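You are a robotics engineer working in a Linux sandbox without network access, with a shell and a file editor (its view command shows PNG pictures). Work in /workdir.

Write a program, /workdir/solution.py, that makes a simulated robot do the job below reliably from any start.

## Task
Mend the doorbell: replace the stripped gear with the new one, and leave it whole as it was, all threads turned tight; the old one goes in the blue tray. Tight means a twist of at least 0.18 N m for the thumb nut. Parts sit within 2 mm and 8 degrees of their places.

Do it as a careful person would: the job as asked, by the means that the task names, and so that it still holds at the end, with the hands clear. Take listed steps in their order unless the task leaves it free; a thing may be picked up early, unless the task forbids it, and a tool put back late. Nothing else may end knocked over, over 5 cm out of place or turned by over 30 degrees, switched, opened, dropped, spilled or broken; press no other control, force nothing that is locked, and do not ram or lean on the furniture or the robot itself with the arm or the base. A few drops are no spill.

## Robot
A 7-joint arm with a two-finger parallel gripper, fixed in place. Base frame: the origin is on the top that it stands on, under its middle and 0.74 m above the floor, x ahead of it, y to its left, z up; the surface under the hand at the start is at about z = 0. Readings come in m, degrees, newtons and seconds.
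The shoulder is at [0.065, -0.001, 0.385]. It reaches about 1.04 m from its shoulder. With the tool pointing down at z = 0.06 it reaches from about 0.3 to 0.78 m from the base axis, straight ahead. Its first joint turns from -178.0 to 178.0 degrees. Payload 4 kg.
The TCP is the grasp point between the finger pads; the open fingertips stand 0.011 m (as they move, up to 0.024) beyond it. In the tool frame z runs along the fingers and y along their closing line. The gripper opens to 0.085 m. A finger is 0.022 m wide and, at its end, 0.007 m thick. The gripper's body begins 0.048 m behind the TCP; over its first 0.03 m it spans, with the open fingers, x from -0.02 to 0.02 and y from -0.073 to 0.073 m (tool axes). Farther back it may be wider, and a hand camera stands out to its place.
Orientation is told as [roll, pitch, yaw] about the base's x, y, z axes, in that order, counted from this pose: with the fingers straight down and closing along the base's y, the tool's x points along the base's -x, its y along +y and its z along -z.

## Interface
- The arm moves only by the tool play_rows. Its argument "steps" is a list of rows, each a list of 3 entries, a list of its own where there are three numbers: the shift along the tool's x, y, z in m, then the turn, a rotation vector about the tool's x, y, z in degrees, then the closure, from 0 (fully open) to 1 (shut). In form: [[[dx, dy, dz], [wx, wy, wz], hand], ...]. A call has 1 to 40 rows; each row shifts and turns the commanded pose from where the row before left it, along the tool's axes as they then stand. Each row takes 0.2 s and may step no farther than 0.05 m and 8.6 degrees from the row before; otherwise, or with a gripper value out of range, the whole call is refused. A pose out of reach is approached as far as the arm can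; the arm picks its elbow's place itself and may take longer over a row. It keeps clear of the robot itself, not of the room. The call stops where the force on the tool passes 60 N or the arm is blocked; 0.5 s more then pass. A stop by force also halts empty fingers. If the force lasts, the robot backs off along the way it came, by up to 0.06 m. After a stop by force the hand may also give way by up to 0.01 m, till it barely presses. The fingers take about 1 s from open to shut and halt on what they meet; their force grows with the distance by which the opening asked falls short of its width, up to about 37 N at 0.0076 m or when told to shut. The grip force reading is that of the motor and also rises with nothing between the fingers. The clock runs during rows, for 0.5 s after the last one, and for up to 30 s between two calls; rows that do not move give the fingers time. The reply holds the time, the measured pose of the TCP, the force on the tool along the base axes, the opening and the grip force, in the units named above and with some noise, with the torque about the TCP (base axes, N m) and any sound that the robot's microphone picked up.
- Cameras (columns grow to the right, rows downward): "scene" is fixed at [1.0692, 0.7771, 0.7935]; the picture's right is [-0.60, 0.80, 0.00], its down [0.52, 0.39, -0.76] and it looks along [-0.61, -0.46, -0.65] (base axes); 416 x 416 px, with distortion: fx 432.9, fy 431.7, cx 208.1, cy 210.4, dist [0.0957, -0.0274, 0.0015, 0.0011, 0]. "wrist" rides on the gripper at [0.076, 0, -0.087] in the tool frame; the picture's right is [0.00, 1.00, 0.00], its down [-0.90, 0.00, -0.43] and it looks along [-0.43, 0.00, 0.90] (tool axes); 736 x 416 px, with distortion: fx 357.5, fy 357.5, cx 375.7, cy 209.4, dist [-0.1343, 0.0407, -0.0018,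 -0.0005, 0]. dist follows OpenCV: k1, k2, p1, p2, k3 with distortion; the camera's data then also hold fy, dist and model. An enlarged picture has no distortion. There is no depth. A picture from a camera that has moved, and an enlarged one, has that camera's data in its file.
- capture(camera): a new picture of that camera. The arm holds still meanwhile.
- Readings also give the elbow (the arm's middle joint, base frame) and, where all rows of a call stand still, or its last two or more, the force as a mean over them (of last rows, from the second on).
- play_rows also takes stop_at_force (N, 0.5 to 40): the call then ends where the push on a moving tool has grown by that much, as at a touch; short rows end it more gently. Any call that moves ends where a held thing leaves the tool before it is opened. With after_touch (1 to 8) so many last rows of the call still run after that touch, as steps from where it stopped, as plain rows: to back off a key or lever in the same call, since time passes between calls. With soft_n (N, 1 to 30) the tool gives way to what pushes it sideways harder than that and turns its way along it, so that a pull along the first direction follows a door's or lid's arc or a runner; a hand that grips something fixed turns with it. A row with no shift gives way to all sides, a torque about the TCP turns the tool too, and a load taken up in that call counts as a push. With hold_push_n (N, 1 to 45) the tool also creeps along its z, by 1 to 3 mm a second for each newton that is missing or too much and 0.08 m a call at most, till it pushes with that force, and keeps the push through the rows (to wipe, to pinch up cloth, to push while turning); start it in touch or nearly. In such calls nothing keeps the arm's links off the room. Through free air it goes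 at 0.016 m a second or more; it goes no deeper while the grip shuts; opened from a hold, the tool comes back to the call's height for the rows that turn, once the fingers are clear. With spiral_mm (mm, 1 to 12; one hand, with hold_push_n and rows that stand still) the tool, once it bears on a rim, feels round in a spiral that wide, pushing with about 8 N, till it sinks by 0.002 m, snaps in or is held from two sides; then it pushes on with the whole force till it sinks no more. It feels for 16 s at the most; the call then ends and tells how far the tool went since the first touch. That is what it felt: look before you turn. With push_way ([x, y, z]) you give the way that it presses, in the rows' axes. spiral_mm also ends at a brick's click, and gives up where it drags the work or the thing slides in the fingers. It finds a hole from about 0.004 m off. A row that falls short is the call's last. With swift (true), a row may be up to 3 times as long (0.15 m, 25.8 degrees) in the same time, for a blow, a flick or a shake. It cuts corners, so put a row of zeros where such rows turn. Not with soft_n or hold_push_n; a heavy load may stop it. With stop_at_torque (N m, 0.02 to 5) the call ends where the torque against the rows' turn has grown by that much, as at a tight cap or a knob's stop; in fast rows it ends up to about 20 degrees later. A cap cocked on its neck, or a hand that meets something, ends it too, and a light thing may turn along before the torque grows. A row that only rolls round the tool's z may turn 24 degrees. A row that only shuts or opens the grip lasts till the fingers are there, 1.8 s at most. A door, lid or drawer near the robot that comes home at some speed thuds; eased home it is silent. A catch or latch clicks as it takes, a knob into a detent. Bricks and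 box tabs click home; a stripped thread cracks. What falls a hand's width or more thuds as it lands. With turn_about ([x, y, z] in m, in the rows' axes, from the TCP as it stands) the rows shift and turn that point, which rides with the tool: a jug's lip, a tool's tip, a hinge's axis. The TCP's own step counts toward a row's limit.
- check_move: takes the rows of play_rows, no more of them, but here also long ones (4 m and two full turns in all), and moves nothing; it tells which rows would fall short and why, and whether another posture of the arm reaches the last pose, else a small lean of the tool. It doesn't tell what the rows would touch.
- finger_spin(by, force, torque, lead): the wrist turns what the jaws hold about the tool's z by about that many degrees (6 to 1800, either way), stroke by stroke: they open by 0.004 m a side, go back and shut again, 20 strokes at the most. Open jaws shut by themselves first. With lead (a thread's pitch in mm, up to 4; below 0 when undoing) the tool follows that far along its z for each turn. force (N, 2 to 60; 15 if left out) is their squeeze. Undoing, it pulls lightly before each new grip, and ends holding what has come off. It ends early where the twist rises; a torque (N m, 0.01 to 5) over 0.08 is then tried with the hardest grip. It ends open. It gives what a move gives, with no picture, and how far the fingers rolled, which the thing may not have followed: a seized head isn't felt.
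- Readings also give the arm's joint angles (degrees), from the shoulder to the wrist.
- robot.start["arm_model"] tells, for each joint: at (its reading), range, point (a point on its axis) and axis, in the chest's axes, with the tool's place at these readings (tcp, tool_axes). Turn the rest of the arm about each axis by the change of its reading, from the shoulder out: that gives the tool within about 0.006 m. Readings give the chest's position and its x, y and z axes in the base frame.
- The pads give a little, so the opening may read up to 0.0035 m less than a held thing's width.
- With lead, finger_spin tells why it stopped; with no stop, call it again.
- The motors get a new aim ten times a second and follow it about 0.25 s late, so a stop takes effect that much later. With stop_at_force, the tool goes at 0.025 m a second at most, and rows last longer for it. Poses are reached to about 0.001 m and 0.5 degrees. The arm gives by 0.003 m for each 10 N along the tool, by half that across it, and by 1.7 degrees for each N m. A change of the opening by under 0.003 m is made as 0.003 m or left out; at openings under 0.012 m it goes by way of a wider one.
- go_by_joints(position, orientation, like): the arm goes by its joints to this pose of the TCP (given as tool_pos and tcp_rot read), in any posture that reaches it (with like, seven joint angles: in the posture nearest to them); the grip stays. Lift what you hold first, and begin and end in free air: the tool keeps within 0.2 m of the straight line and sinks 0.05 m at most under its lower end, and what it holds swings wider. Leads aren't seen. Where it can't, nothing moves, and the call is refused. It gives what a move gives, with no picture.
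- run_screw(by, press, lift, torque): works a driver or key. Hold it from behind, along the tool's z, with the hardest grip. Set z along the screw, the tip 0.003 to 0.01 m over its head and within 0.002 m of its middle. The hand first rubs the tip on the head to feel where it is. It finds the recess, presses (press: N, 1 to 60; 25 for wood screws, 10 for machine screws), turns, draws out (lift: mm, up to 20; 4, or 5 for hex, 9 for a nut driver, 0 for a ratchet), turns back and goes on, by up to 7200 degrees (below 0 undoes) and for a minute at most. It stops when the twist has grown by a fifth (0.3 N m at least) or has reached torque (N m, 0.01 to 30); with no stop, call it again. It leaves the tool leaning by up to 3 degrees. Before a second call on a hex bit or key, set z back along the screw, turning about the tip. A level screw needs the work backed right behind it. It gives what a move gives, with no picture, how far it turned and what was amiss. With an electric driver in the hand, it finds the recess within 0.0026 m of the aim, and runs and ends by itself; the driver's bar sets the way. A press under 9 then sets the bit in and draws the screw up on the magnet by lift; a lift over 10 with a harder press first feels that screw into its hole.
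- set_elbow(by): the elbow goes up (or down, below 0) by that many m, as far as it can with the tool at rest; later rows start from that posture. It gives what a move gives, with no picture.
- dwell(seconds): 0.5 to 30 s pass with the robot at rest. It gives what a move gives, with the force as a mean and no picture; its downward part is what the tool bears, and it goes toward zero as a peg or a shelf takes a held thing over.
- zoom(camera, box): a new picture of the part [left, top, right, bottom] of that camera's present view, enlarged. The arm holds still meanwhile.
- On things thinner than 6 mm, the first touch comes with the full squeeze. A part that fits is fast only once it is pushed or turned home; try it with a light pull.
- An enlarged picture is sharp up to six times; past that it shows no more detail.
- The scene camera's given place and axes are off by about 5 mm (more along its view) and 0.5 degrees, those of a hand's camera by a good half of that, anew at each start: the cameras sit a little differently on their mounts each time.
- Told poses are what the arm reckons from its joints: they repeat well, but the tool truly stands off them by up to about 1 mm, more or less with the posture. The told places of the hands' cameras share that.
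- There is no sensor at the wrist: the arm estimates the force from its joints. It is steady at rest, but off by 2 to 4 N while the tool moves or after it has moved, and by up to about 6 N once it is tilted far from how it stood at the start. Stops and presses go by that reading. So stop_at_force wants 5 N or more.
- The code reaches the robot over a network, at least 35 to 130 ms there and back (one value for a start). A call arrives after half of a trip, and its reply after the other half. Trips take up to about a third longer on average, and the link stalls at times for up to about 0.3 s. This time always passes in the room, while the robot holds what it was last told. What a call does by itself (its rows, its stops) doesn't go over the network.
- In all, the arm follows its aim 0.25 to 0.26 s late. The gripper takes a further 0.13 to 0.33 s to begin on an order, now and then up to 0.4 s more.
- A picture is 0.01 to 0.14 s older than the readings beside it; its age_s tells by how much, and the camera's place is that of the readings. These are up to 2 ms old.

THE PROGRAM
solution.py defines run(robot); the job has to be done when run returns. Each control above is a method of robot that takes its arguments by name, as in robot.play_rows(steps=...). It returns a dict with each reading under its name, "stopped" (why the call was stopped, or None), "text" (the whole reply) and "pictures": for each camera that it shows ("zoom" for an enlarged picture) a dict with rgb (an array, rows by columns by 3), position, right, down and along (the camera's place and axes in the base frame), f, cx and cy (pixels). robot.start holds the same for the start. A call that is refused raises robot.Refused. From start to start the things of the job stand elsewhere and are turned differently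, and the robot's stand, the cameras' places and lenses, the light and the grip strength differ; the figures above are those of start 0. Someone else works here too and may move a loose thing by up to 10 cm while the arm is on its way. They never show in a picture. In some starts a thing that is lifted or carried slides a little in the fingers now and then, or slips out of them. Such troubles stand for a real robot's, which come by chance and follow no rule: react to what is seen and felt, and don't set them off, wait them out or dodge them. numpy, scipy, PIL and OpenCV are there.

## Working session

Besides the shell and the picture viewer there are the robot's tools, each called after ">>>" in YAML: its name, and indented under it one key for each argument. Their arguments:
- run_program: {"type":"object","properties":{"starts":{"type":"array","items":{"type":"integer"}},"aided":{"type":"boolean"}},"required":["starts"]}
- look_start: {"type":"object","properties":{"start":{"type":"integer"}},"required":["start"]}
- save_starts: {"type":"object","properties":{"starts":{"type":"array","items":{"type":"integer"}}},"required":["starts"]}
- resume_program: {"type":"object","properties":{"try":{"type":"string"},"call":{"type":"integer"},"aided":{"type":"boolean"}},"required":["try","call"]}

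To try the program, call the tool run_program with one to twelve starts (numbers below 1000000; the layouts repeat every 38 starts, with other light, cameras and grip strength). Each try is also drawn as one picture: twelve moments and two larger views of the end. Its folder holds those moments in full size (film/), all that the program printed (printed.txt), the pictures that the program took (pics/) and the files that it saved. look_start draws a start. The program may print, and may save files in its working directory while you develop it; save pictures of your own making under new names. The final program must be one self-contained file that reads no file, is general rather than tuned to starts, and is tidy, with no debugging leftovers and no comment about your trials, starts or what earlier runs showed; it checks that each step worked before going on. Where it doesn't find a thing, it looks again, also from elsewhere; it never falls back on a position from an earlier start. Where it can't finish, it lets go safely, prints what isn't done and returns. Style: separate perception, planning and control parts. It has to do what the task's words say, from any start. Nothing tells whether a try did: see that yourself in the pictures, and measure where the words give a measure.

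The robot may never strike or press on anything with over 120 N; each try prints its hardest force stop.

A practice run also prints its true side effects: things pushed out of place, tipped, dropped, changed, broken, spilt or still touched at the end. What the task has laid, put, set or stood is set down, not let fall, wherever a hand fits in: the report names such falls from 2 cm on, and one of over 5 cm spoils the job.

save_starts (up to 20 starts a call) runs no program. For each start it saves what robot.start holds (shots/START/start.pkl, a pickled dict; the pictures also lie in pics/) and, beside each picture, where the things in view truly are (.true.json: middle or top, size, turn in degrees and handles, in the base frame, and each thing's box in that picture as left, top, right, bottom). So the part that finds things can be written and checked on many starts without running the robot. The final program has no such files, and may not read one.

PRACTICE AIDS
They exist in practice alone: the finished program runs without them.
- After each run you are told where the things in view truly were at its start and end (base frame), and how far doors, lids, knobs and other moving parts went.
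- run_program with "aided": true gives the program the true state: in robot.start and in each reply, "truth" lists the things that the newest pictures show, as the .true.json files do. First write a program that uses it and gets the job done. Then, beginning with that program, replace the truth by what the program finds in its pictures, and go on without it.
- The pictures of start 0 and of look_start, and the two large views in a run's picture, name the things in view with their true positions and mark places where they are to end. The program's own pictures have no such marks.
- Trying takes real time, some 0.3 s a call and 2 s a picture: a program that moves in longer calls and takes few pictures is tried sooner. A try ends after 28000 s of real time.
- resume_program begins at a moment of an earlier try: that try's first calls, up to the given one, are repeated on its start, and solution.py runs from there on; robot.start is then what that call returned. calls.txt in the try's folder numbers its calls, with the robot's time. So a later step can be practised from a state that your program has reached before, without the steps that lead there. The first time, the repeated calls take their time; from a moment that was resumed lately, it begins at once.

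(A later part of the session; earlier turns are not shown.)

```bash
cd /workdir && cat dev/build.sh && wc -l dev/src/* && ls runs | tail -20 && free -m
```

```text
#!/bin/bash
# build.sh [shim [prob forced seed]]
cd /workdir; cat dev/src/*.py > solution.py; python -m pyflakes solution.py 2>/dev/null
[ "$1" = shim ] && cat dev/shim.py >> solution.py
[ -n "$2" ] && sed "s/PROB/$2/; s/'FORCED'/'$3'/; s/SEED/${4:-0}/" dev/stress.py >> solution.py
python -c "import ast;ast.parse(open('solution.py').read())"; wc -l solution.py
   65 dev/src/00_head.py
  266 dev/src/10_things.py
  402 dev/src/20_perception.py
  367 dev/src/30_planning.py
  177 dev/src/40_control.py
  497 dev/src/50_job.py
 1774 total
022_start22
022_start23
022_start9
023_start18
023_start4
024_start18
024_start4
025_start21
025_start22
025_start25
025_start26
025_start28
025_start29
025_start30
025_start32
025_start34
025_start35
025_start36
025_start37
026_start34
               total        used        free      shared  buff/cache   available
Mem:            3984         334        3547          13         333        3650
Swap:              0           0           0
```

```bash
cd /workdir && cat dev/src/00_head* dev/src/10_things*
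```

```text
"""Mend the doorbell: take it apart, swap the stripped gear for the new one, and put it together.

The file has five parts: what is known of the things, perception, planning, control, and the job.
Lengths are in metres and angles in degrees, in the base frame unless said otherwise.
"""
import contextlib
import copy
import functools
import itertools
import math
from dataclasses import dataclass, replace

import cv2
import numpy as np
from scipy.optimize import least_squares
from scipy.spatial.transform import Rotation

UP = np.array([0.0, 0.0, 1.0])


class Failure(Exception):
    """The job can't go on."""


class Mishap(Failure):
    """A step went wrong, but may be tried again."""


def turn(axis, degrees):
    return Rotation.from_euler(axis, degrees, degrees=True).as_matrix()


def turn_about(axis, degrees):
    return Rotation.from_rotvec(degrees * np.asarray(axis, float), degrees=True).as_matrix()


def unit(vectors):
    return np.asarray(vectors) / np.linalg.norm(vectors, axis=-1, keepdims=True)


def between(a, b):
    """The angle between two unit vectors."""
    return math.degrees(math.acos(max(-1.0, min(1.0, float(a @ b)))))


def wrap(angle, period=360.0):
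    return (angle + period / 2) % period - period / 2


def heading(degrees):
    return np.array([math.cos(math.radians(degrees)), math.sin(math.radians(degrees))])


def bearing(vector):
    return math.degrees(math.atan2(vector[1], vector[0]))


def at(place, z):
    return np.array([place[0], place[1], z], float)


def apart(a, b):
    return math.hypot(a[0] - b[0], a[1] - b[1])


# ---------------------------------------------------------------------------------------------
# What is known of the things. A thing's origin is the middle of its foot.
# ---------------------------------------------------------------------------------------------

@dataclass(frozen=True, eq=False)
class Pose:
    p: np.ndarray
    R: np.ndarray

    @staticmethod
    def flat(place, z, yaw=0.0):
        return Pose(at(place, z), turn("z", yaw))

    @property
    def yaw(self):
        return bearing(self.R[:, 0])

    @property
    def lean(self):
        """The angle between z and the upward vertical."""
        return between(self.R[:, 2], UP)

    def __matmul__(self, other):
        return Pose(self.p + self.R @ other.p, self.R @ other.R)

    def inverse(self):
        return Pose(-self.R.T @ self.p, self.R.T)

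    def shifted(self, shift):
        return Pose(self.p + shift, self.R)

    def lifted_to(self, z):
        return Pose(at(self.p, z), self.R)

    def place(self, points):
        return self.p + points @ self.R.T


def outside(a, b):
    """The signed distance from a square corner, given how far beyond each of its sides."""
    return np.sqrt(np.maximum(a, 0) ** 2 + np.maximum(b, 0) ** 2) + np.minimum(np.maximum(a, b), 0)


@dataclass(frozen=True)
class Solid:
    """A convex body: a profile of (radius, z) swept round a rectangle with these half sides."""
    profile: tuple
    half: tuple = (0, 0)
    centre: tuple = (0, 0)

    def sides(self):
        """Each stretch of the profile: its two ends and its outward normal."""
        ends = np.array(self.profile)
        for a, b in zip(ends, ends[1:]):
            yield a, b, unit([b[1] - a[1], a[0] - b[0]])

    def distance(self, points):
        x, y = (np.abs(points[..., i] - self.centre[i]) - self.half[i] for i in (0, 1))
        radius, z = outside(x, y), points[..., 2]
        aside = np.max([(radius - a[0]) * n[0] + (z - a[1]) * n[1] for a, _, n in self.sides()], 0)
        return outside(aside, np.maximum(self.profile[0][1] - z, z - self.profile[-1][1]))

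    def hull(self):
        ways = np.array([heading(angle) for angle in range(5, 360, 10)])
        return np.array([at(self.centre + np.sign(way) * self.half + radius * way, z)
                         for radius, z in self.profile for way in ways])


def disc(radius, low, high, x=0.0):
    return Solid(((radius, low), (radius, high)), centre=(x, 0))


def block(length, width, low, high, x=0.0, y=0.0):
    return Solid(((0, low), (0, high)), (length / 2, width / 2), (x, y))


def chain(corners, z, step=0.001):
    """Points along a closed line of edges, each with the edge's way."""
    corners = np.asarray(corners, float)
    rows = []
    for a, b in zip(corners, np.roll(corners, -1, 0)):
        count = max(1, round(np.linalg.norm(b - a) / step))
        rows += [(*(a + (b - a) * (i + 0.5) / count), z, *unit(b - a), 0) for i in range(count)]
    return np.array(rows)


def polygon(radius, sides, z, step=0.001, x=0.0):
    return chain([radius * heading(360 * i / sides) + (x, 0) for i in range(sides)], z, step)


def ring(radius, z, sides=48, x=0.0):
    return polygon(radius / math.cos(math.pi / sides), sides, z, 1.0, x)


def rectangle(length, width, z, step=0.001):
    return chain(np.array([(1, 1), (-1, 1), (-1, -1), (1, -1)]) * (length / 2, width / 2), z, step)


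def square(side, z, step=0.001):
    return rectangle(side, side, z, step)


def uprights(radius, count, low, high, first=0.0):
    """Edges along the axis, at equal turns round it."""
    return [(*(radius * heading(first + 360 * i / count)), z, *UP)
            for i in range(count) for z in np.arange(low, high, 0.0015)]


def teeth(count, tip, z):
    flank = [(tip - 0.0047, 0.0015), (tip - 0.0023, 0.00135), (tip, 0.00035)]
    tooth = [(x, -y) for x, y in flank] + flank[::-1]
    return chain([turn("z", 360 * i / count)[:2, :2] @ corner
                  for i in range(count) for corner in tooth], z, 0.003)


class Shape:
    """A body made of solids, with its sharp edges and the round solids that show a contour."""

    def __init__(self, solids, edges=(), rounded=()):
        self.solids = (*solids, *rounded)
        self.edges = np.vstack([np.empty((0, 6)), *edges])
        self.bands = np.array([(*(a + (b - a) * t), *normal) for solid in rounded
                               for a, b, normal in solid.sides()
                               for t in np.arange(0.0005, math.dist(a, b), 0.001) / math.dist(a, b)])
        self.hull = np.vstack([solid.hull() for solid in self.solids])
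        self.middle = (self.hull.min(0) + self.hull.max(0)) / 2
        self.radius = np.linalg.norm(self.hull - self.middle, axis=1).max()

    @property
    def lever(self):
        """How far most edges lie from the axis."""
        return np.sort(np.hypot(*self.edges[:, :2].T))[3 * len(self.edges) // 4]

    def distance(self, points):
        return np.min([solid.distance(points) for solid in self.solids], axis=0)

    def contour(self, eye):
        """The points at which the line of sight grazes the round solids, with the contour's way."""
        radius, z, out, up = self.bands.reshape(-1, 4).T
        cos = (out * radius + up * (z - eye[2])) / (out * max(math.hypot(*eye[:2]), 1e-6))
        rows = []
        for side in (1, -1):
            angle = math.atan2(eye[1], eye[0]) + side * np.arccos(np.clip(cos, -1, 1))
            x, y = np.cos(angle), np.sin(angle)
            points = np.stack([radius * x, radius * y, z], -1)
            ways = np.cross(np.stack([out * x, out * y, up], -1), unit(eye - points))
            rows.append(np.hstack([points, ways])[np.abs(cos) < 1])
        return np.vstack(rows)

    def outline(self, eye):
        """The points and ways of the edges that are seen from a place in the body's own frame."""
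        return self.outline_from(*(0.015 * np.rint(eye / 0.015)))

    @functools.lru_cache(maxsize=1500)
    def outline_from(self, *eye):
        rows = np.vstack([self.edges, self.contour(np.array(eye))])
        depths = 0.001 * 1.6 ** np.arange(1, 9)[:, None, None]
        rays = rows[:, :3] + depths * unit(eye - rows[:, :3])
        return np.float32(rows[self.distance(rays).min(0) > -0.0002])


@dataclass(frozen=True)
class Band:
    """Where the fingers can take a part, closing across its axis."""
    z: float            # over the part's foot
    depth: float        # the fingertips reach this far past it
    width: float
    grips: tuple        # turns from the part's x to the tool's x
    x: float = 0.0      # from the part's axis


@dataclass(frozen=True, eq=False)
class Part:
    name: str
    shape: Shape
    colour: str
    symmetry: float     # the shape repeats after this turn
    bands: tuple        # it is put on the bell by the first; the others serve to shift it
    seat_z: float       # of its foot, in the whole bell
    clear_z: float      # of its foot, just free of what it is put on

    @property
    def height(self):
        return 2 * self.shape.middle[2]

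    @property
    def radius(self):
        return np.hypot(*self.shape.hull[:, :2].T).max()

    def middle(self, pose):
        return pose.place(self.shape.middle)

    def lowest(self, pose):
        return pose.place(self.shape.hull)[:, 2].min()


NUT_SHAPE = Shape(
    [],
    [polygon(0.013, 12, 0.014), polygon(0.013, 12, 0.004), ring(0.008, 0, 32), ring(0.004, 0, 16)],
    [disc(0.008, 0, 0.004), disc(0.0125, 0.004, 0.014),
     Solid(((0.0088, 0.014), (0.0088, 0.017), (0.008, 0.0195), (0.0055, 0.023), (0.002, 0.0249)))])
GONG_SHAPE = Shape(
    [],
    [ring(0.012, 0.046), ring(0.013, 0.045), ring(0.013, 0.036), ring(0.0032, 0.046, 16),
     ring(0.0525, 0, 72)],
    [Solid(((0.013, 0.036), (0.013, 0.045), (0.012, 0.046))),
     Solid(((0.0525, 0), (0.052, 0.008), (0.0485, 0.017), (0.042, 0.025), (0.03, 0.032),
            (0.013, 0.036)))])
STRIKER_SHAPE = Shape(
    [block(0.0276, 0.0276, 0.0012, 0.0088), block(0.0766, 0.014, 0, 0.0025),
     *(disc(0.0079, 0.0025, 0.007, x) for x in (-0.0337, 0.0337)), disc(0.001, 0, 0.01)],
    [square(0.0276, 0.0091), square(0.0276, 0.0007), square(0.021, 0.01), square(0.021, 0),
     square(0.0182, 0.0088), square(0.0182, 0.0012),
     *(ring(r, z, sides, x) for x in (-0.0337, 0.0337) for r, z, sides in
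       ((0.003, 0.0089, 16), (0.0079, 0.0067, 32))),
     [row for row in rectangle(0.0766, 0.014, 0.0005, 0.0015) if abs(row[0]) > 0.015]])
PINION_SHAPE = Shape(
    [disc(0.0115, 0, 0.0095), block(0.018, 0.018, 0.013, 0.022), block(0.016, 0.016, 0.022, 0.023),
     disc(0.0135, 0.004, 0.005)],
    [ring(0.0169, 0.0126, 72), ring(0.0169, 0.0094, 72), ring(0.0073, 0.023), ring(0.0073, 0),
     square(0.018, 0.022), square(0.016, 0.023), square(0.018, 0.0128), teeth(12, 0.0135, 0),
     uprights(0.0135, 12, 0.001, 0.008), uprights(0.0125, 4, 0.014, 0.022, 45)],
    [disc(0.0169, 0.0094, 0.0126)])
GEAR_SHAPE = Shape(
    [disc(0.018, 0.001, 0.007), disc(0.013, 0, 0.008)],
    [teeth(16, 0.018, z) for z in (0, 0.008)] + [square(0.0096, z, 0.0008) for z in (0, 0.008)]
    + [square(0.0074, z, 0.0008) for z in (0.001, 0.007)])

ANY_WAY = tuple(range(0, 360, 15))
TOOTH_GAPS = tuple(11.25 * i for i in range(1, 32, 2))
BY_FLATS = tuple(grip for grip in TOOTH_GAPS if abs(wrap(grip, 90)) < 12)   # of a gear's hole
NUT = Part("thumb nut", NUT_SHAPE, "steel", 30,
           (Band(0.009, 0.0057, 0.025, ANY_WAY[1::2]),), 0.082, 0.0915)
GONG = Part("gong", GONG_SHAPE, "brass", 0, (Band(0.042, 0.0043, 0.026, ANY_WAY),), 0.036, 0.0915)
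STRIKER = Part("striker", STRIKER_SHAPE, "red", 180,
               (*(Band(z, 0.0035, 0.028, (0, 180)) for z in (0.006, 0.003)),
                *(Band(0.0045, 0.003, 0.016, (0, 180), x) for x in (-0.0337, 0.0337))),
               0.040, 0.0915)
PINION = Part("pinion", PINION_SHAPE, "steel", 90,
              (Band(0.0185, 0.0035, 0.018, ANY_WAY[::6]), Band(0.0112, 0.005, 0.034, ANY_WAY)),
              0.027, 0.0915)
NEW_GEAR = Part("new gear", GEAR_SHAPE, "brass", 90,
                (Band(0.0045, 0.0035, 0.0355, BY_FLATS), Band(0.0045, 0.0035, 0.0355, TOOTH_GAPS)),
                0.027, 0.037)
OLD_GEAR = replace(NEW_GEAR, name="stripped gear", colour="brown")

BOARD_TOP, PLATE_TOP, POST_TOP = 0.019, 0.024, 0.092
BASE = Shape(
    [block(0.168, 0.136, 0, BOARD_TOP), block(0.222, 0.022, 0, 0.006), disc(0.059, 0, PLATE_TOP)],
    [rectangle(0.168, 0.136, BOARD_TOP, 0.003)])
POST = Shape([disc(0.007, 0, 0.072), disc(0.003, 0, POST_TOP)])
SPINDLE = Shape([block(0.007, 0.007, 0, 0.036)])
GEAR_DISTANCE = 0.029           # from the post to the spindle
PITCH = 0.001                   # of the nut's thread
THREAD_TURN = 6 * 360 + 9       # from tight to free

TRAY_SIZE = (0.14, 0.10)
TRAY_FLOOR, TRAY_RIM = 0.004, 0.025
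TRAY = Shape([block(*TRAY_SIZE, 0, TRAY_FLOOR),
              *(block(0.008, TRAY_SIZE[1], 0, TRAY_RIM, x=x) for x in (-0.067, 0.067)),
              *(block(TRAY_SIZE[0], 0.008, 0, TRAY_RIM, y=y) for y in (-0.047, 0.047))])

SHEET_WIDTH, SHEET_HEIGHT = 0.42, 0.265     # the leaflet, which leans back on a stand
SHEET_LEAN, SHEET_DEPTH = 0.134, 0.195
```

```bash
cd /workdir && cat dev/src/20_*
```

```text
# ---------------------------------------------------------------------------------------------
# Perception
# ---------------------------------------------------------------------------------------------

CELL = 0.003        # of a map of the table
SURE = 0.075        # the least score at which a fitted outline is taken for the part
FAIRLY_SURE = 0.05  # in each of several views


def sample(image, pixels):
    pixels = pixels.astype(np.float32)
    return cv2.remap(image, pixels[..., 0], pixels[..., 1], cv2.INTER_LINEAR)


class View:
    """A picture with its camera; mount corrects the camera's place, along its own axes."""

    def __init__(self, picture, mount=(0, 0, 0), opening=None):
        self.rgb = np.asarray(picture["rgb"])
        self.axes = np.array([picture["right"], picture["down"], picture["along"]], float)
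        self.origin = np.array(picture["position"], float) + np.array(mount) @ self.axes
        self.focal = np.array([picture["f"], picture.get("fy", picture["f"])], float)
        self.middle = np.array([picture["cx"], picture["cy"]], float)
        self.dist = picture.get("dist")
        self.opening = opening      # of the fingers, where they are in the picture
        self._edges = {}

    def slopes(self, points):
        local = (np.asarray(points) - self.origin) @ self.axes.T
        depth = np.maximum(local[..., 2], 1e-3)
        return local[..., 0] / depth, local[..., 1] / depth

    def project(self, points):
        x, y = self.slopes(points)
        if self.dist is not None:
            k1, k2, p1, p2, k3 = self.dist
            r2 = np.minimum(x * x + y * y, 2.5)
            gain = 1 + r2 * (k1 + r2 * (k2 + r2 * k3))
            x, y = (x * gain + 2 * p1 * x * y + p2 * (r2 + 2 * x * x),
                    y * gain + p1 * (r2 + 2 * y * y) + 2 * p2 * x * y)
        return np.stack([x, y], -1) * self.focal + self.middle

    def shows(self, points):
        """Which points lie in the picture and clear of the fingers."""
        size = np.array(self.rgb.shape[1::-1])
        shown = (np.abs(self.project(points) - size / 2) < size / 2 - 2).all(-1)
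        if self.opening is not None:
            x, y = self.slopes(points)
            shown &= (y < 0.04) | (np.abs(x) < 4 * (self.opening - 0.02))
        return shown

    def hues(self):
        """Warmth, yellow against purple, and brightness, each as a log ratio."""
        smooth = cv2.GaussianBlur(self.rgb.astype(np.float32), (0, 0), 1.0)
        red, green, blue = cv2.split(np.log(smooth + 4))
        return np.dstack([red - blue, green - (red + blue) / 2, (red + green + blue) / 3])

    def edges(self, blur):
        """The strength of edges, times the cosine and sine of twice their normal's angle."""
        blur = round(1.25 ** round(math.log(max(blur, 1), 1.25)), 1)
        if blur not in self._edges:
            image = cv2.GaussianBlur(np.log(self.rgb.astype(np.float32) + 25), (0, 0), blur)
            gx = cv2.Sobel(image, cv2.CV_32F, 1, 0) * (blur / 8)
            gy = cv2.Sobel(image, cv2.CV_32F, 0, 1) * (blur / 8)
            xx, yy, xy = (gx * gx).sum(2), (gy * gy).sum(2), (gx * gy).sum(2)
            field = np.dstack([xx - yy, 2 * xy]) / ((xx + yy + 1e-4) ** 0.75)[..., None]
            self._edges[blur] = field - cv2.GaussianBlur(field, (0, 0), 4 * blur)
        return self._edges[blur]

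    def outline(self, shape, middle, R):
        return shape.outline((self.origin - middle) @ R + shape.middle)

    def support(self, shape, places, R, step):
        """How well the picture bears out the shape, turned by R, with its middle at each place."""
        middle = places.mean(0)
        rows = self.outline(shape, middle, R)
        rows = rows[::max(1, round(len(rows) * step / 0.2))]
        points = middle + (rows[:, :3] - shape.middle) @ R.T
        pixels, onward = self.project([points, points + 1e-4 * rows[:, 3:] @ R.T])
        angle = 2 * np.arctan2(onward[:, 0] - pixels[:, 0], pixels[:, 1] - onward[:, 1])
        depths = (places - self.origin) @ self.axes[2]
        centres = self.project(places)
        layout = np.vstack([(pixels - self.project(middle)).ravel(), np.tile(np.eye(2), len(rows))])
        spots = np.float32(np.c_[depths.mean() / depths, centres]) @ np.float32(layout)
        blur = 0.6 * max(step, 0.00025) * self.focal[0] / depths.mean()
        field = cv2.remap(self.edges(blur), spots.reshape(len(places), -1, 2), None, cv2.INTER_LINEAR)
        normals = np.float32(np.c_[np.cos(angle), np.sin(angle)])
        return field.reshape(len(places), -1) @ normals.ravel() / len(rows)


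def steps(span, step):
    count = math.ceil(span / step - 1e-6)
    return np.arange(-count, count + 1) * step


def lattice(middle, step, shift, upward=UP, rise=0.0):
    """Places round middle: a step apart to the side, and a step times upward apart in height."""
    sideways = np.stack(np.meshgrid(steps(shift, step), steps(shift, step), [0]), -1)
    heights = steps(rise / upward[2], step)[:, None] * upward
    return middle + (sideways.reshape(-1, 1, 3) + heights).reshape(-1, 3)


@dataclass(frozen=True)
class Matcher:
    """Lays a shape on the edges of some views. Its poses are those of the shape's middle.

    The shape is free to shift sideways, and may be free to rise along a way, to spin about its
    own z, and to tilt about hinges, which are ways in the base frame.
    """
    views: list
    shape: Shape
    upward: np.ndarray
    rises: bool
    spins: bool
    hinges: tuple

    def angle(self, step):
        """The turn that moves the shape's edges by about a step."""
        return math.degrees(step / self.shape.lever)

    def scan(self, places, turns, step, each=1):
        """Scores with their poses, best first, with so many for each of the turns."""
        found = []
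        for R in turns:
            scores = np.mean([view.support(self.shape, places, R, step) for view in self.views], 0)
            found += [(float(scores[i]), Pose(places[i], R)) for i in np.argsort(-scores)[:each]]
        return ranked(found)

    def distinct(self, found, step, most):
        poses = []
        for _, pose in found:
            if not any(np.linalg.norm(pose.p - other.p) < 2.5 * step
                       and np.abs(pose.R - other.R).max() * self.shape.lever < 2.5 * step
                       for other in poses):
                poses.append(pose)
            if len(poses) == most:
                break
        return poses

    def climb(self, pose, step):
        """Moves a pose uphill by a few steps; gives its new score and the new pose."""
        def look(pose, axis, angles):
            rise = 2 * step * self.upward[2] * self.rises
            turns = [turn_about(axis, angle) @ pose.R for angle in angles]
            return self.scan(lattice(pose.p, step, 2 * step, self.upward, rise), turns, step)[0]

        angles = steps(2, 1) * self.angle(step)
        for _ in range(2 if self.hinges else 1):
            for hinge in self.hinges:
                _, pose = look(pose, hinge, angles)
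            score, pose = look(pose, pose.R[:, 2], angles if self.spins else [0])
        return score, pose

    def aligned(self, pose, step):
        """The matcher with each camera shifted a little, so that all views agree on the pose."""
        places = lattice(pose.p, step, 0.003)
        views = [copy.copy(view) for view in self.views]
        for view in views:
            best = places[view.support(self.shape, places, pose.R, step).argmax()]
            view.origin = view.origin + pose.p - best
        return replace(self, views=views)

    def weighed(self, found):
        """The scores, raised for those poses that account for more edges, best first."""
        def weight(pose):
            return sum(len(view.outline(self.shape, pose.p, pose.R)) for view in self.views) ** 0.5

        return ranked((score * weight(pose), pose) for score, pose in found)

    def foot(self, pose):
        return Pose(pose.place(-self.shape.middle), pose.R)


def ranked(found):
    return sorted(found, key=lambda entry: -entry[0])


def best(fits):
    return max(fits, key=lambda entry: entry[1])


def fit(view, shape, guess, shift, spin=0.0, rise=0.0, tilt=0.0, hinges=()):
    """The pose near guess at which the shape lies best on the picture's edges, and its score.

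    It may lie off by shift to the side, by rise in height, by spin about its own z, and by tilt
    about each of the hinges.
    """
    middle = guess.place(shape.middle)
    ray = middle - view.origin
    matcher = Matcher([view], shape, 4 * ray / ray[2], rise > 0, spin > 0, tuple(hinges))
    step = min(0.0015, max(0.0007, shift / 16))
    turns = [guess.R @ turn("z", angle) for angle in steps(spin, matcher.angle(step))]
    for hinge in hinges:
        turns = [turn_about(hinge, angle) @ R
                 for angle in steps(tilt, 2 * matcher.angle(step)) for R in turns]
    found = matcher.scan(lattice(middle, step, shift, matcher.upward, rise), turns, step, 8)
    for most in (9, 3, 1, 1):
        poses = matcher.distinct(found, step, most)
        step /= 2
        found = ranked(matcher.climb(pose, step) for pose in poses)
    score, pose = found[0]
    return matcher.foot(pose), score


def attitudes(part, angle):
    """Turns that cover, so far apart, the ways in which a part may lie; a list for each lean."""
    leans = np.linspace(0, 180, 2 * round(90 / angle) + 1)
    rolls = {STRIKER: np.arange(0, 180, angle), PINION: (0, 22.5, 45, 67.5)}.get(part, (0,))
    if part.shape is GEAR_SHAPE:
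        leans, rolls = leans[leans < 91], (0, 7.5, 15)
    if part is STRIKER:
        leans = leans[np.abs(leans - 90) > 45]
    return [[turn_about(at(heading(way), 0), lean) @ turn("z", roll) for roll in rolls
             for way in np.linspace(0, 360, max(1, round(360 * heading(lean)[1] / angle)), False)]
            for lean in leans]


def locate(views, part, point):
    """The pose of a part that lies in any way at a point or over it, and its worst view's score."""
    step, angle = (0.002, 10) if part.radius > 0.03 else (0.0015, 15)
    matcher = Matcher(views, part.shape, 1.5 * UP, True, part.symmetry > 0, tuple(np.eye(3)[:2]))
    places = lattice(point + 0.013 * UP, step, 8 * step, matcher.upward, 0.017)
    seeds = [seed for turns in attitudes(part, angle)
             for seed in matcher.distinct(matcher.scan(places, turns, step, 4), step, 4)]
    seeds = matcher.weighed(matcher.climb(seed, step / 2) for seed in seeds)

    def polish(pose):
        for fine in (0.0008, 0.0005, 0.0003, 0.0002):
            score, pose = matcher.aligned(pose, fine).climb(pose, fine)
        return score, pose

    _, pose = matcher.weighed(map(polish, matcher.distinct(seeds, step, 10)))[0]
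    if part.shape is GEAR_SHAPE and pose.lean > 90:     # it is the same on both faces
        pose = Pose(pose.p, pose.R @ turn("x", 180))
    if part.symmetry == 90:     # the teeth repeat sooner than the whole
        _, pose = ranked(polish(Pose(pose.p, pose.R @ turn("z", 7.5 * i))) for i in range(12))[0]
    scores = [view.support(part.shape, pose.p[None], pose.R, 0.0002)[0]
              for view in matcher.aligned(pose, 0.0002).views]
    return matcher.foot(pose), min(scores)


def base_yaw(views, place):
    """How the bell's board is turned, from views of all of it."""
    matcher = Matcher(views, BASE, UP, False, True, ())
    turns = [turn("z", yaw) for yaw in range(0, 180, 2)]
    _, pose = matcher.scan(lattice(at(place, BASE.middle[2]), 0.002, 0.004), turns, 0.002)[0]
    return matcher.climb(pose, 0.001)[1].yaw


def solve_mount(views, poses, z):
    """From one thing at height z seen from all sides: its place, the mount's error, the misfit."""
    def misfit(x):
        return np.ravel([pose.p + x[2:] @ view.axes - at(x, z) for view, pose in zip(views, poses)])

    solution = least_squares(misfit, np.r_[poses[0].p[:2], 0, 0, 0])
    return solution.x[:2], solution.x[2:], float(np.abs(solution.fun).max())


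def share(mask, inner, outer):
    """For each cell of a map, the mean of mask over the ring between these radii around it."""
    count = int(outer / CELL)
    distance = np.hypot(*np.mgrid[-count:count + 1, -count:count + 1]) * CELL
    kernel = ((distance >= inner) & (distance <= outer)).astype(np.float32)
    return cv2.filter2D(mask.astype(np.float32), -1, kernel / kernel.sum(),
                        borderType=cv2.BORDER_CONSTANT)


class Grid:
    """The cells of a square map."""

    def __init__(self, centre, half):
        self.line = steps(half, CELL)
        self.centre = np.array(centre[:2], float)
        self.xy = np.stack(np.meshgrid(self.line, self.line), -1) + self.centre

    def plane(self, z):
        return np.dstack([self.xy, np.full(self.xy.shape[:2], z)])

    def distance(self, place):
        return np.linalg.norm(self.xy - place[:2], axis=-1)

    def read(self, values, points):
        index = np.rint((points[..., :2] - self.xy[0, 0]) / CELL).astype(int)
        index = np.clip(index, 0, len(self.line) - 1)
        return values[index[..., 1], index[..., 0]]

    def peaks(self, score, least, spacing, most=3):
        score, found = score.copy(), []
        while len(found) < most and score.max() > least:
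            found.append(self.xy[np.unravel_index(score.argmax(), score.shape)])
            score[self.distance(found[-1]) < spacing] = -1
        return found


def spot_bell(view):
    """The likely places of the bell in a wide view, best first: a brass disc on brown wood."""
    grid = Grid((0, 0), 0.9)
    warm, yellow, _ = cv2.split(view.hues())
    common = np.percentile(yellow, 75)
    masks = (yellow > common + 0.08, (yellow < common - 0.04) & (warm > np.percentile(warm, 75)))
    brass, brown = (sample(mask.astype(np.float32), view.project(grid.plane(z)))
                    * view.shows(grid.plane(z)) for mask, z in zip(masks, (0.05, 0.02)))
    score = share(brass, 0, 0.05) - share(brass, 0.07, 0.11)
    score *= np.sqrt(np.maximum(share(brown, 0.06, 0.10), 0) + 0.02)
    return grid.peaks(score * (grid.distance((0, 0)) < 0.85), 0.25, 0.1)


COLOURS = {     # by hues taken relative to those of the table
    "table": lambda warm, yellow, bright: (np.abs(warm) < 0.17) & (np.abs(yellow) < 0.04)
    & (bright > -0.8) & (bright < 0.45),
    "paper": lambda warm, yellow, bright: (warm < -0.2) & (warm > -0.6) & (yellow > -0.08)
    & (bright > -0.25),
    "steel": lambda warm, yellow, bright: (warm < -0.14) & (warm > -0.65) & (bright > -0.42),
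    "brass": lambda warm, yellow, bright: yellow > 0.06,
    "brown": lambda warm, yellow, bright: (warm > 0.03) & (np.abs(yellow) < 0.06) & (bright < -0.6),
    "red": lambda warm, yellow, bright: (yellow < -0.25) & (warm > 0.2),
    "blue": lambda warm, yellow, bright: warm < -0.58,
}


def table_hues(view, bell):
    """The hues of the bare table: those of most of what lies round the bell."""
    points = np.array([[at(bell + radius * heading(angle), 0) for angle in range(0, 360, 3)]
                       for radius in (0.12, 0.14, 0.16)])
    return np.median(sample(view.hues(), view.project(points))[view.shows(points)], axis=0)


class Mosaic:
    """Views from the hand's camera, laid on a map of the table."""

    def __init__(self, views, wood, centre, half):
        self.views = views
        self.grid = Grid(centre, half)
        self.hues = []
        for view in views:
            hues = view.hues() - wood
            table = COLOURS["table"](hues[..., 0], hues[..., 1], 0)
            if table.any():
                hues[..., 2] -= np.median(hues[..., 2][table])
            self.hues.append(hues)

    def seen(self, z=0.0):
        return np.any([view.shows(self.grid.plane(z)) for view in self.views], axis=0)

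    def coloured(self, colour, z=0.0):
        """For each cell at this height, the share of its views in which it has this colour."""
        points = self.grid.plane(z)
        hits, looks = np.zeros((2, *points.shape[:2]), np.float32)
        for view, hues in zip(self.views, self.hues):
            shown = view.shows(points)
            mask = COLOURS[colour](*cv2.split(hues)).astype(np.float32)
            hits += sample(mask, view.project(points)) * shown
            looks += shown
        return hits / np.maximum(looks, 1)

    def spot(self, part, z, allowed):
        """The likely places of a part with its middle at height z, best first."""
        mask = self.coloured(part.colour, z) * allowed
        core = min(part.radius, 0.018) if part is not GONG else part.radius
        score = share(mask, 0, core) - share(mask, part.radius + 0.008, part.radius + 0.02)
        return self.grid.peaks(score, 0.2, part.radius + 0.015, 4)

    def best_box(self, maps, half, yaws):
        """The pose and score of the best match; maps(x, y) gives pairs of a map and its mask."""
        line = steps(half, CELL)
        cells = np.stack(np.meshgrid(line, line), -1)
        best, pose = -math.inf, None
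        for yaw in yaws:
            score = sum(cv2.filter2D(values, -1, mask / mask.sum(), borderType=cv2.BORDER_CONSTANT)
                        for values, mask in maps(cells @ heading(yaw), cells @ heading(yaw + 90)))
            if score.max() > best:
                best = float(score.max())
                pose = Pose.flat(self.grid.xy.reshape(-1, 2)[score.argmax()], 0, yaw)
        return pose, best

    def tray(self):
        """The tray's likeliest pose, and a score that is 1 where all of it is seen."""
        z = 0.8 * TRAY_RIM
        blue = (2 * self.coloured("blue", z) - 1) * self.seen(z)

        def maps(x, y):
            beyond = np.maximum(np.abs(x) - TRAY_SIZE[0] / 2, np.abs(y) - TRAY_SIZE[1] / 2)
            return (blue, beyond < 0), (-np.maximum(blue, 0), (beyond > 0) & (beyond < 0.015))

        return self.best_box(maps, 0.11, range(0, 180, 3))

    def leaflet(self):
        """The middle of the leaflet's front edge, with y pointing back; None where there's none."""
        table = self.coloured("table")
        sheet = cv2.morphologyEx(self.coloured("paper"), cv2.MORPH_CLOSE, np.ones((15, 15))) - table
        half = SHEET_WIDTH / 2

        def maps(x, y):
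            behind = (np.abs(x) < half) & (y > 0) & (y < 0.05)
            before = (np.abs(x) < half) & (y > -0.03) & (y < 0)
            ends = (np.abs(np.abs(x) - half) < 0.03) & (y > 0.002) & (y < 0.014)
            return (sheet, behind), (table, before), (table, ends & ~behind), (-table, ends & behind)

        pose, score = self.best_box(maps, half + 0.05, range(0, 360, 2))
        return pose if score > 1.5 else None
```

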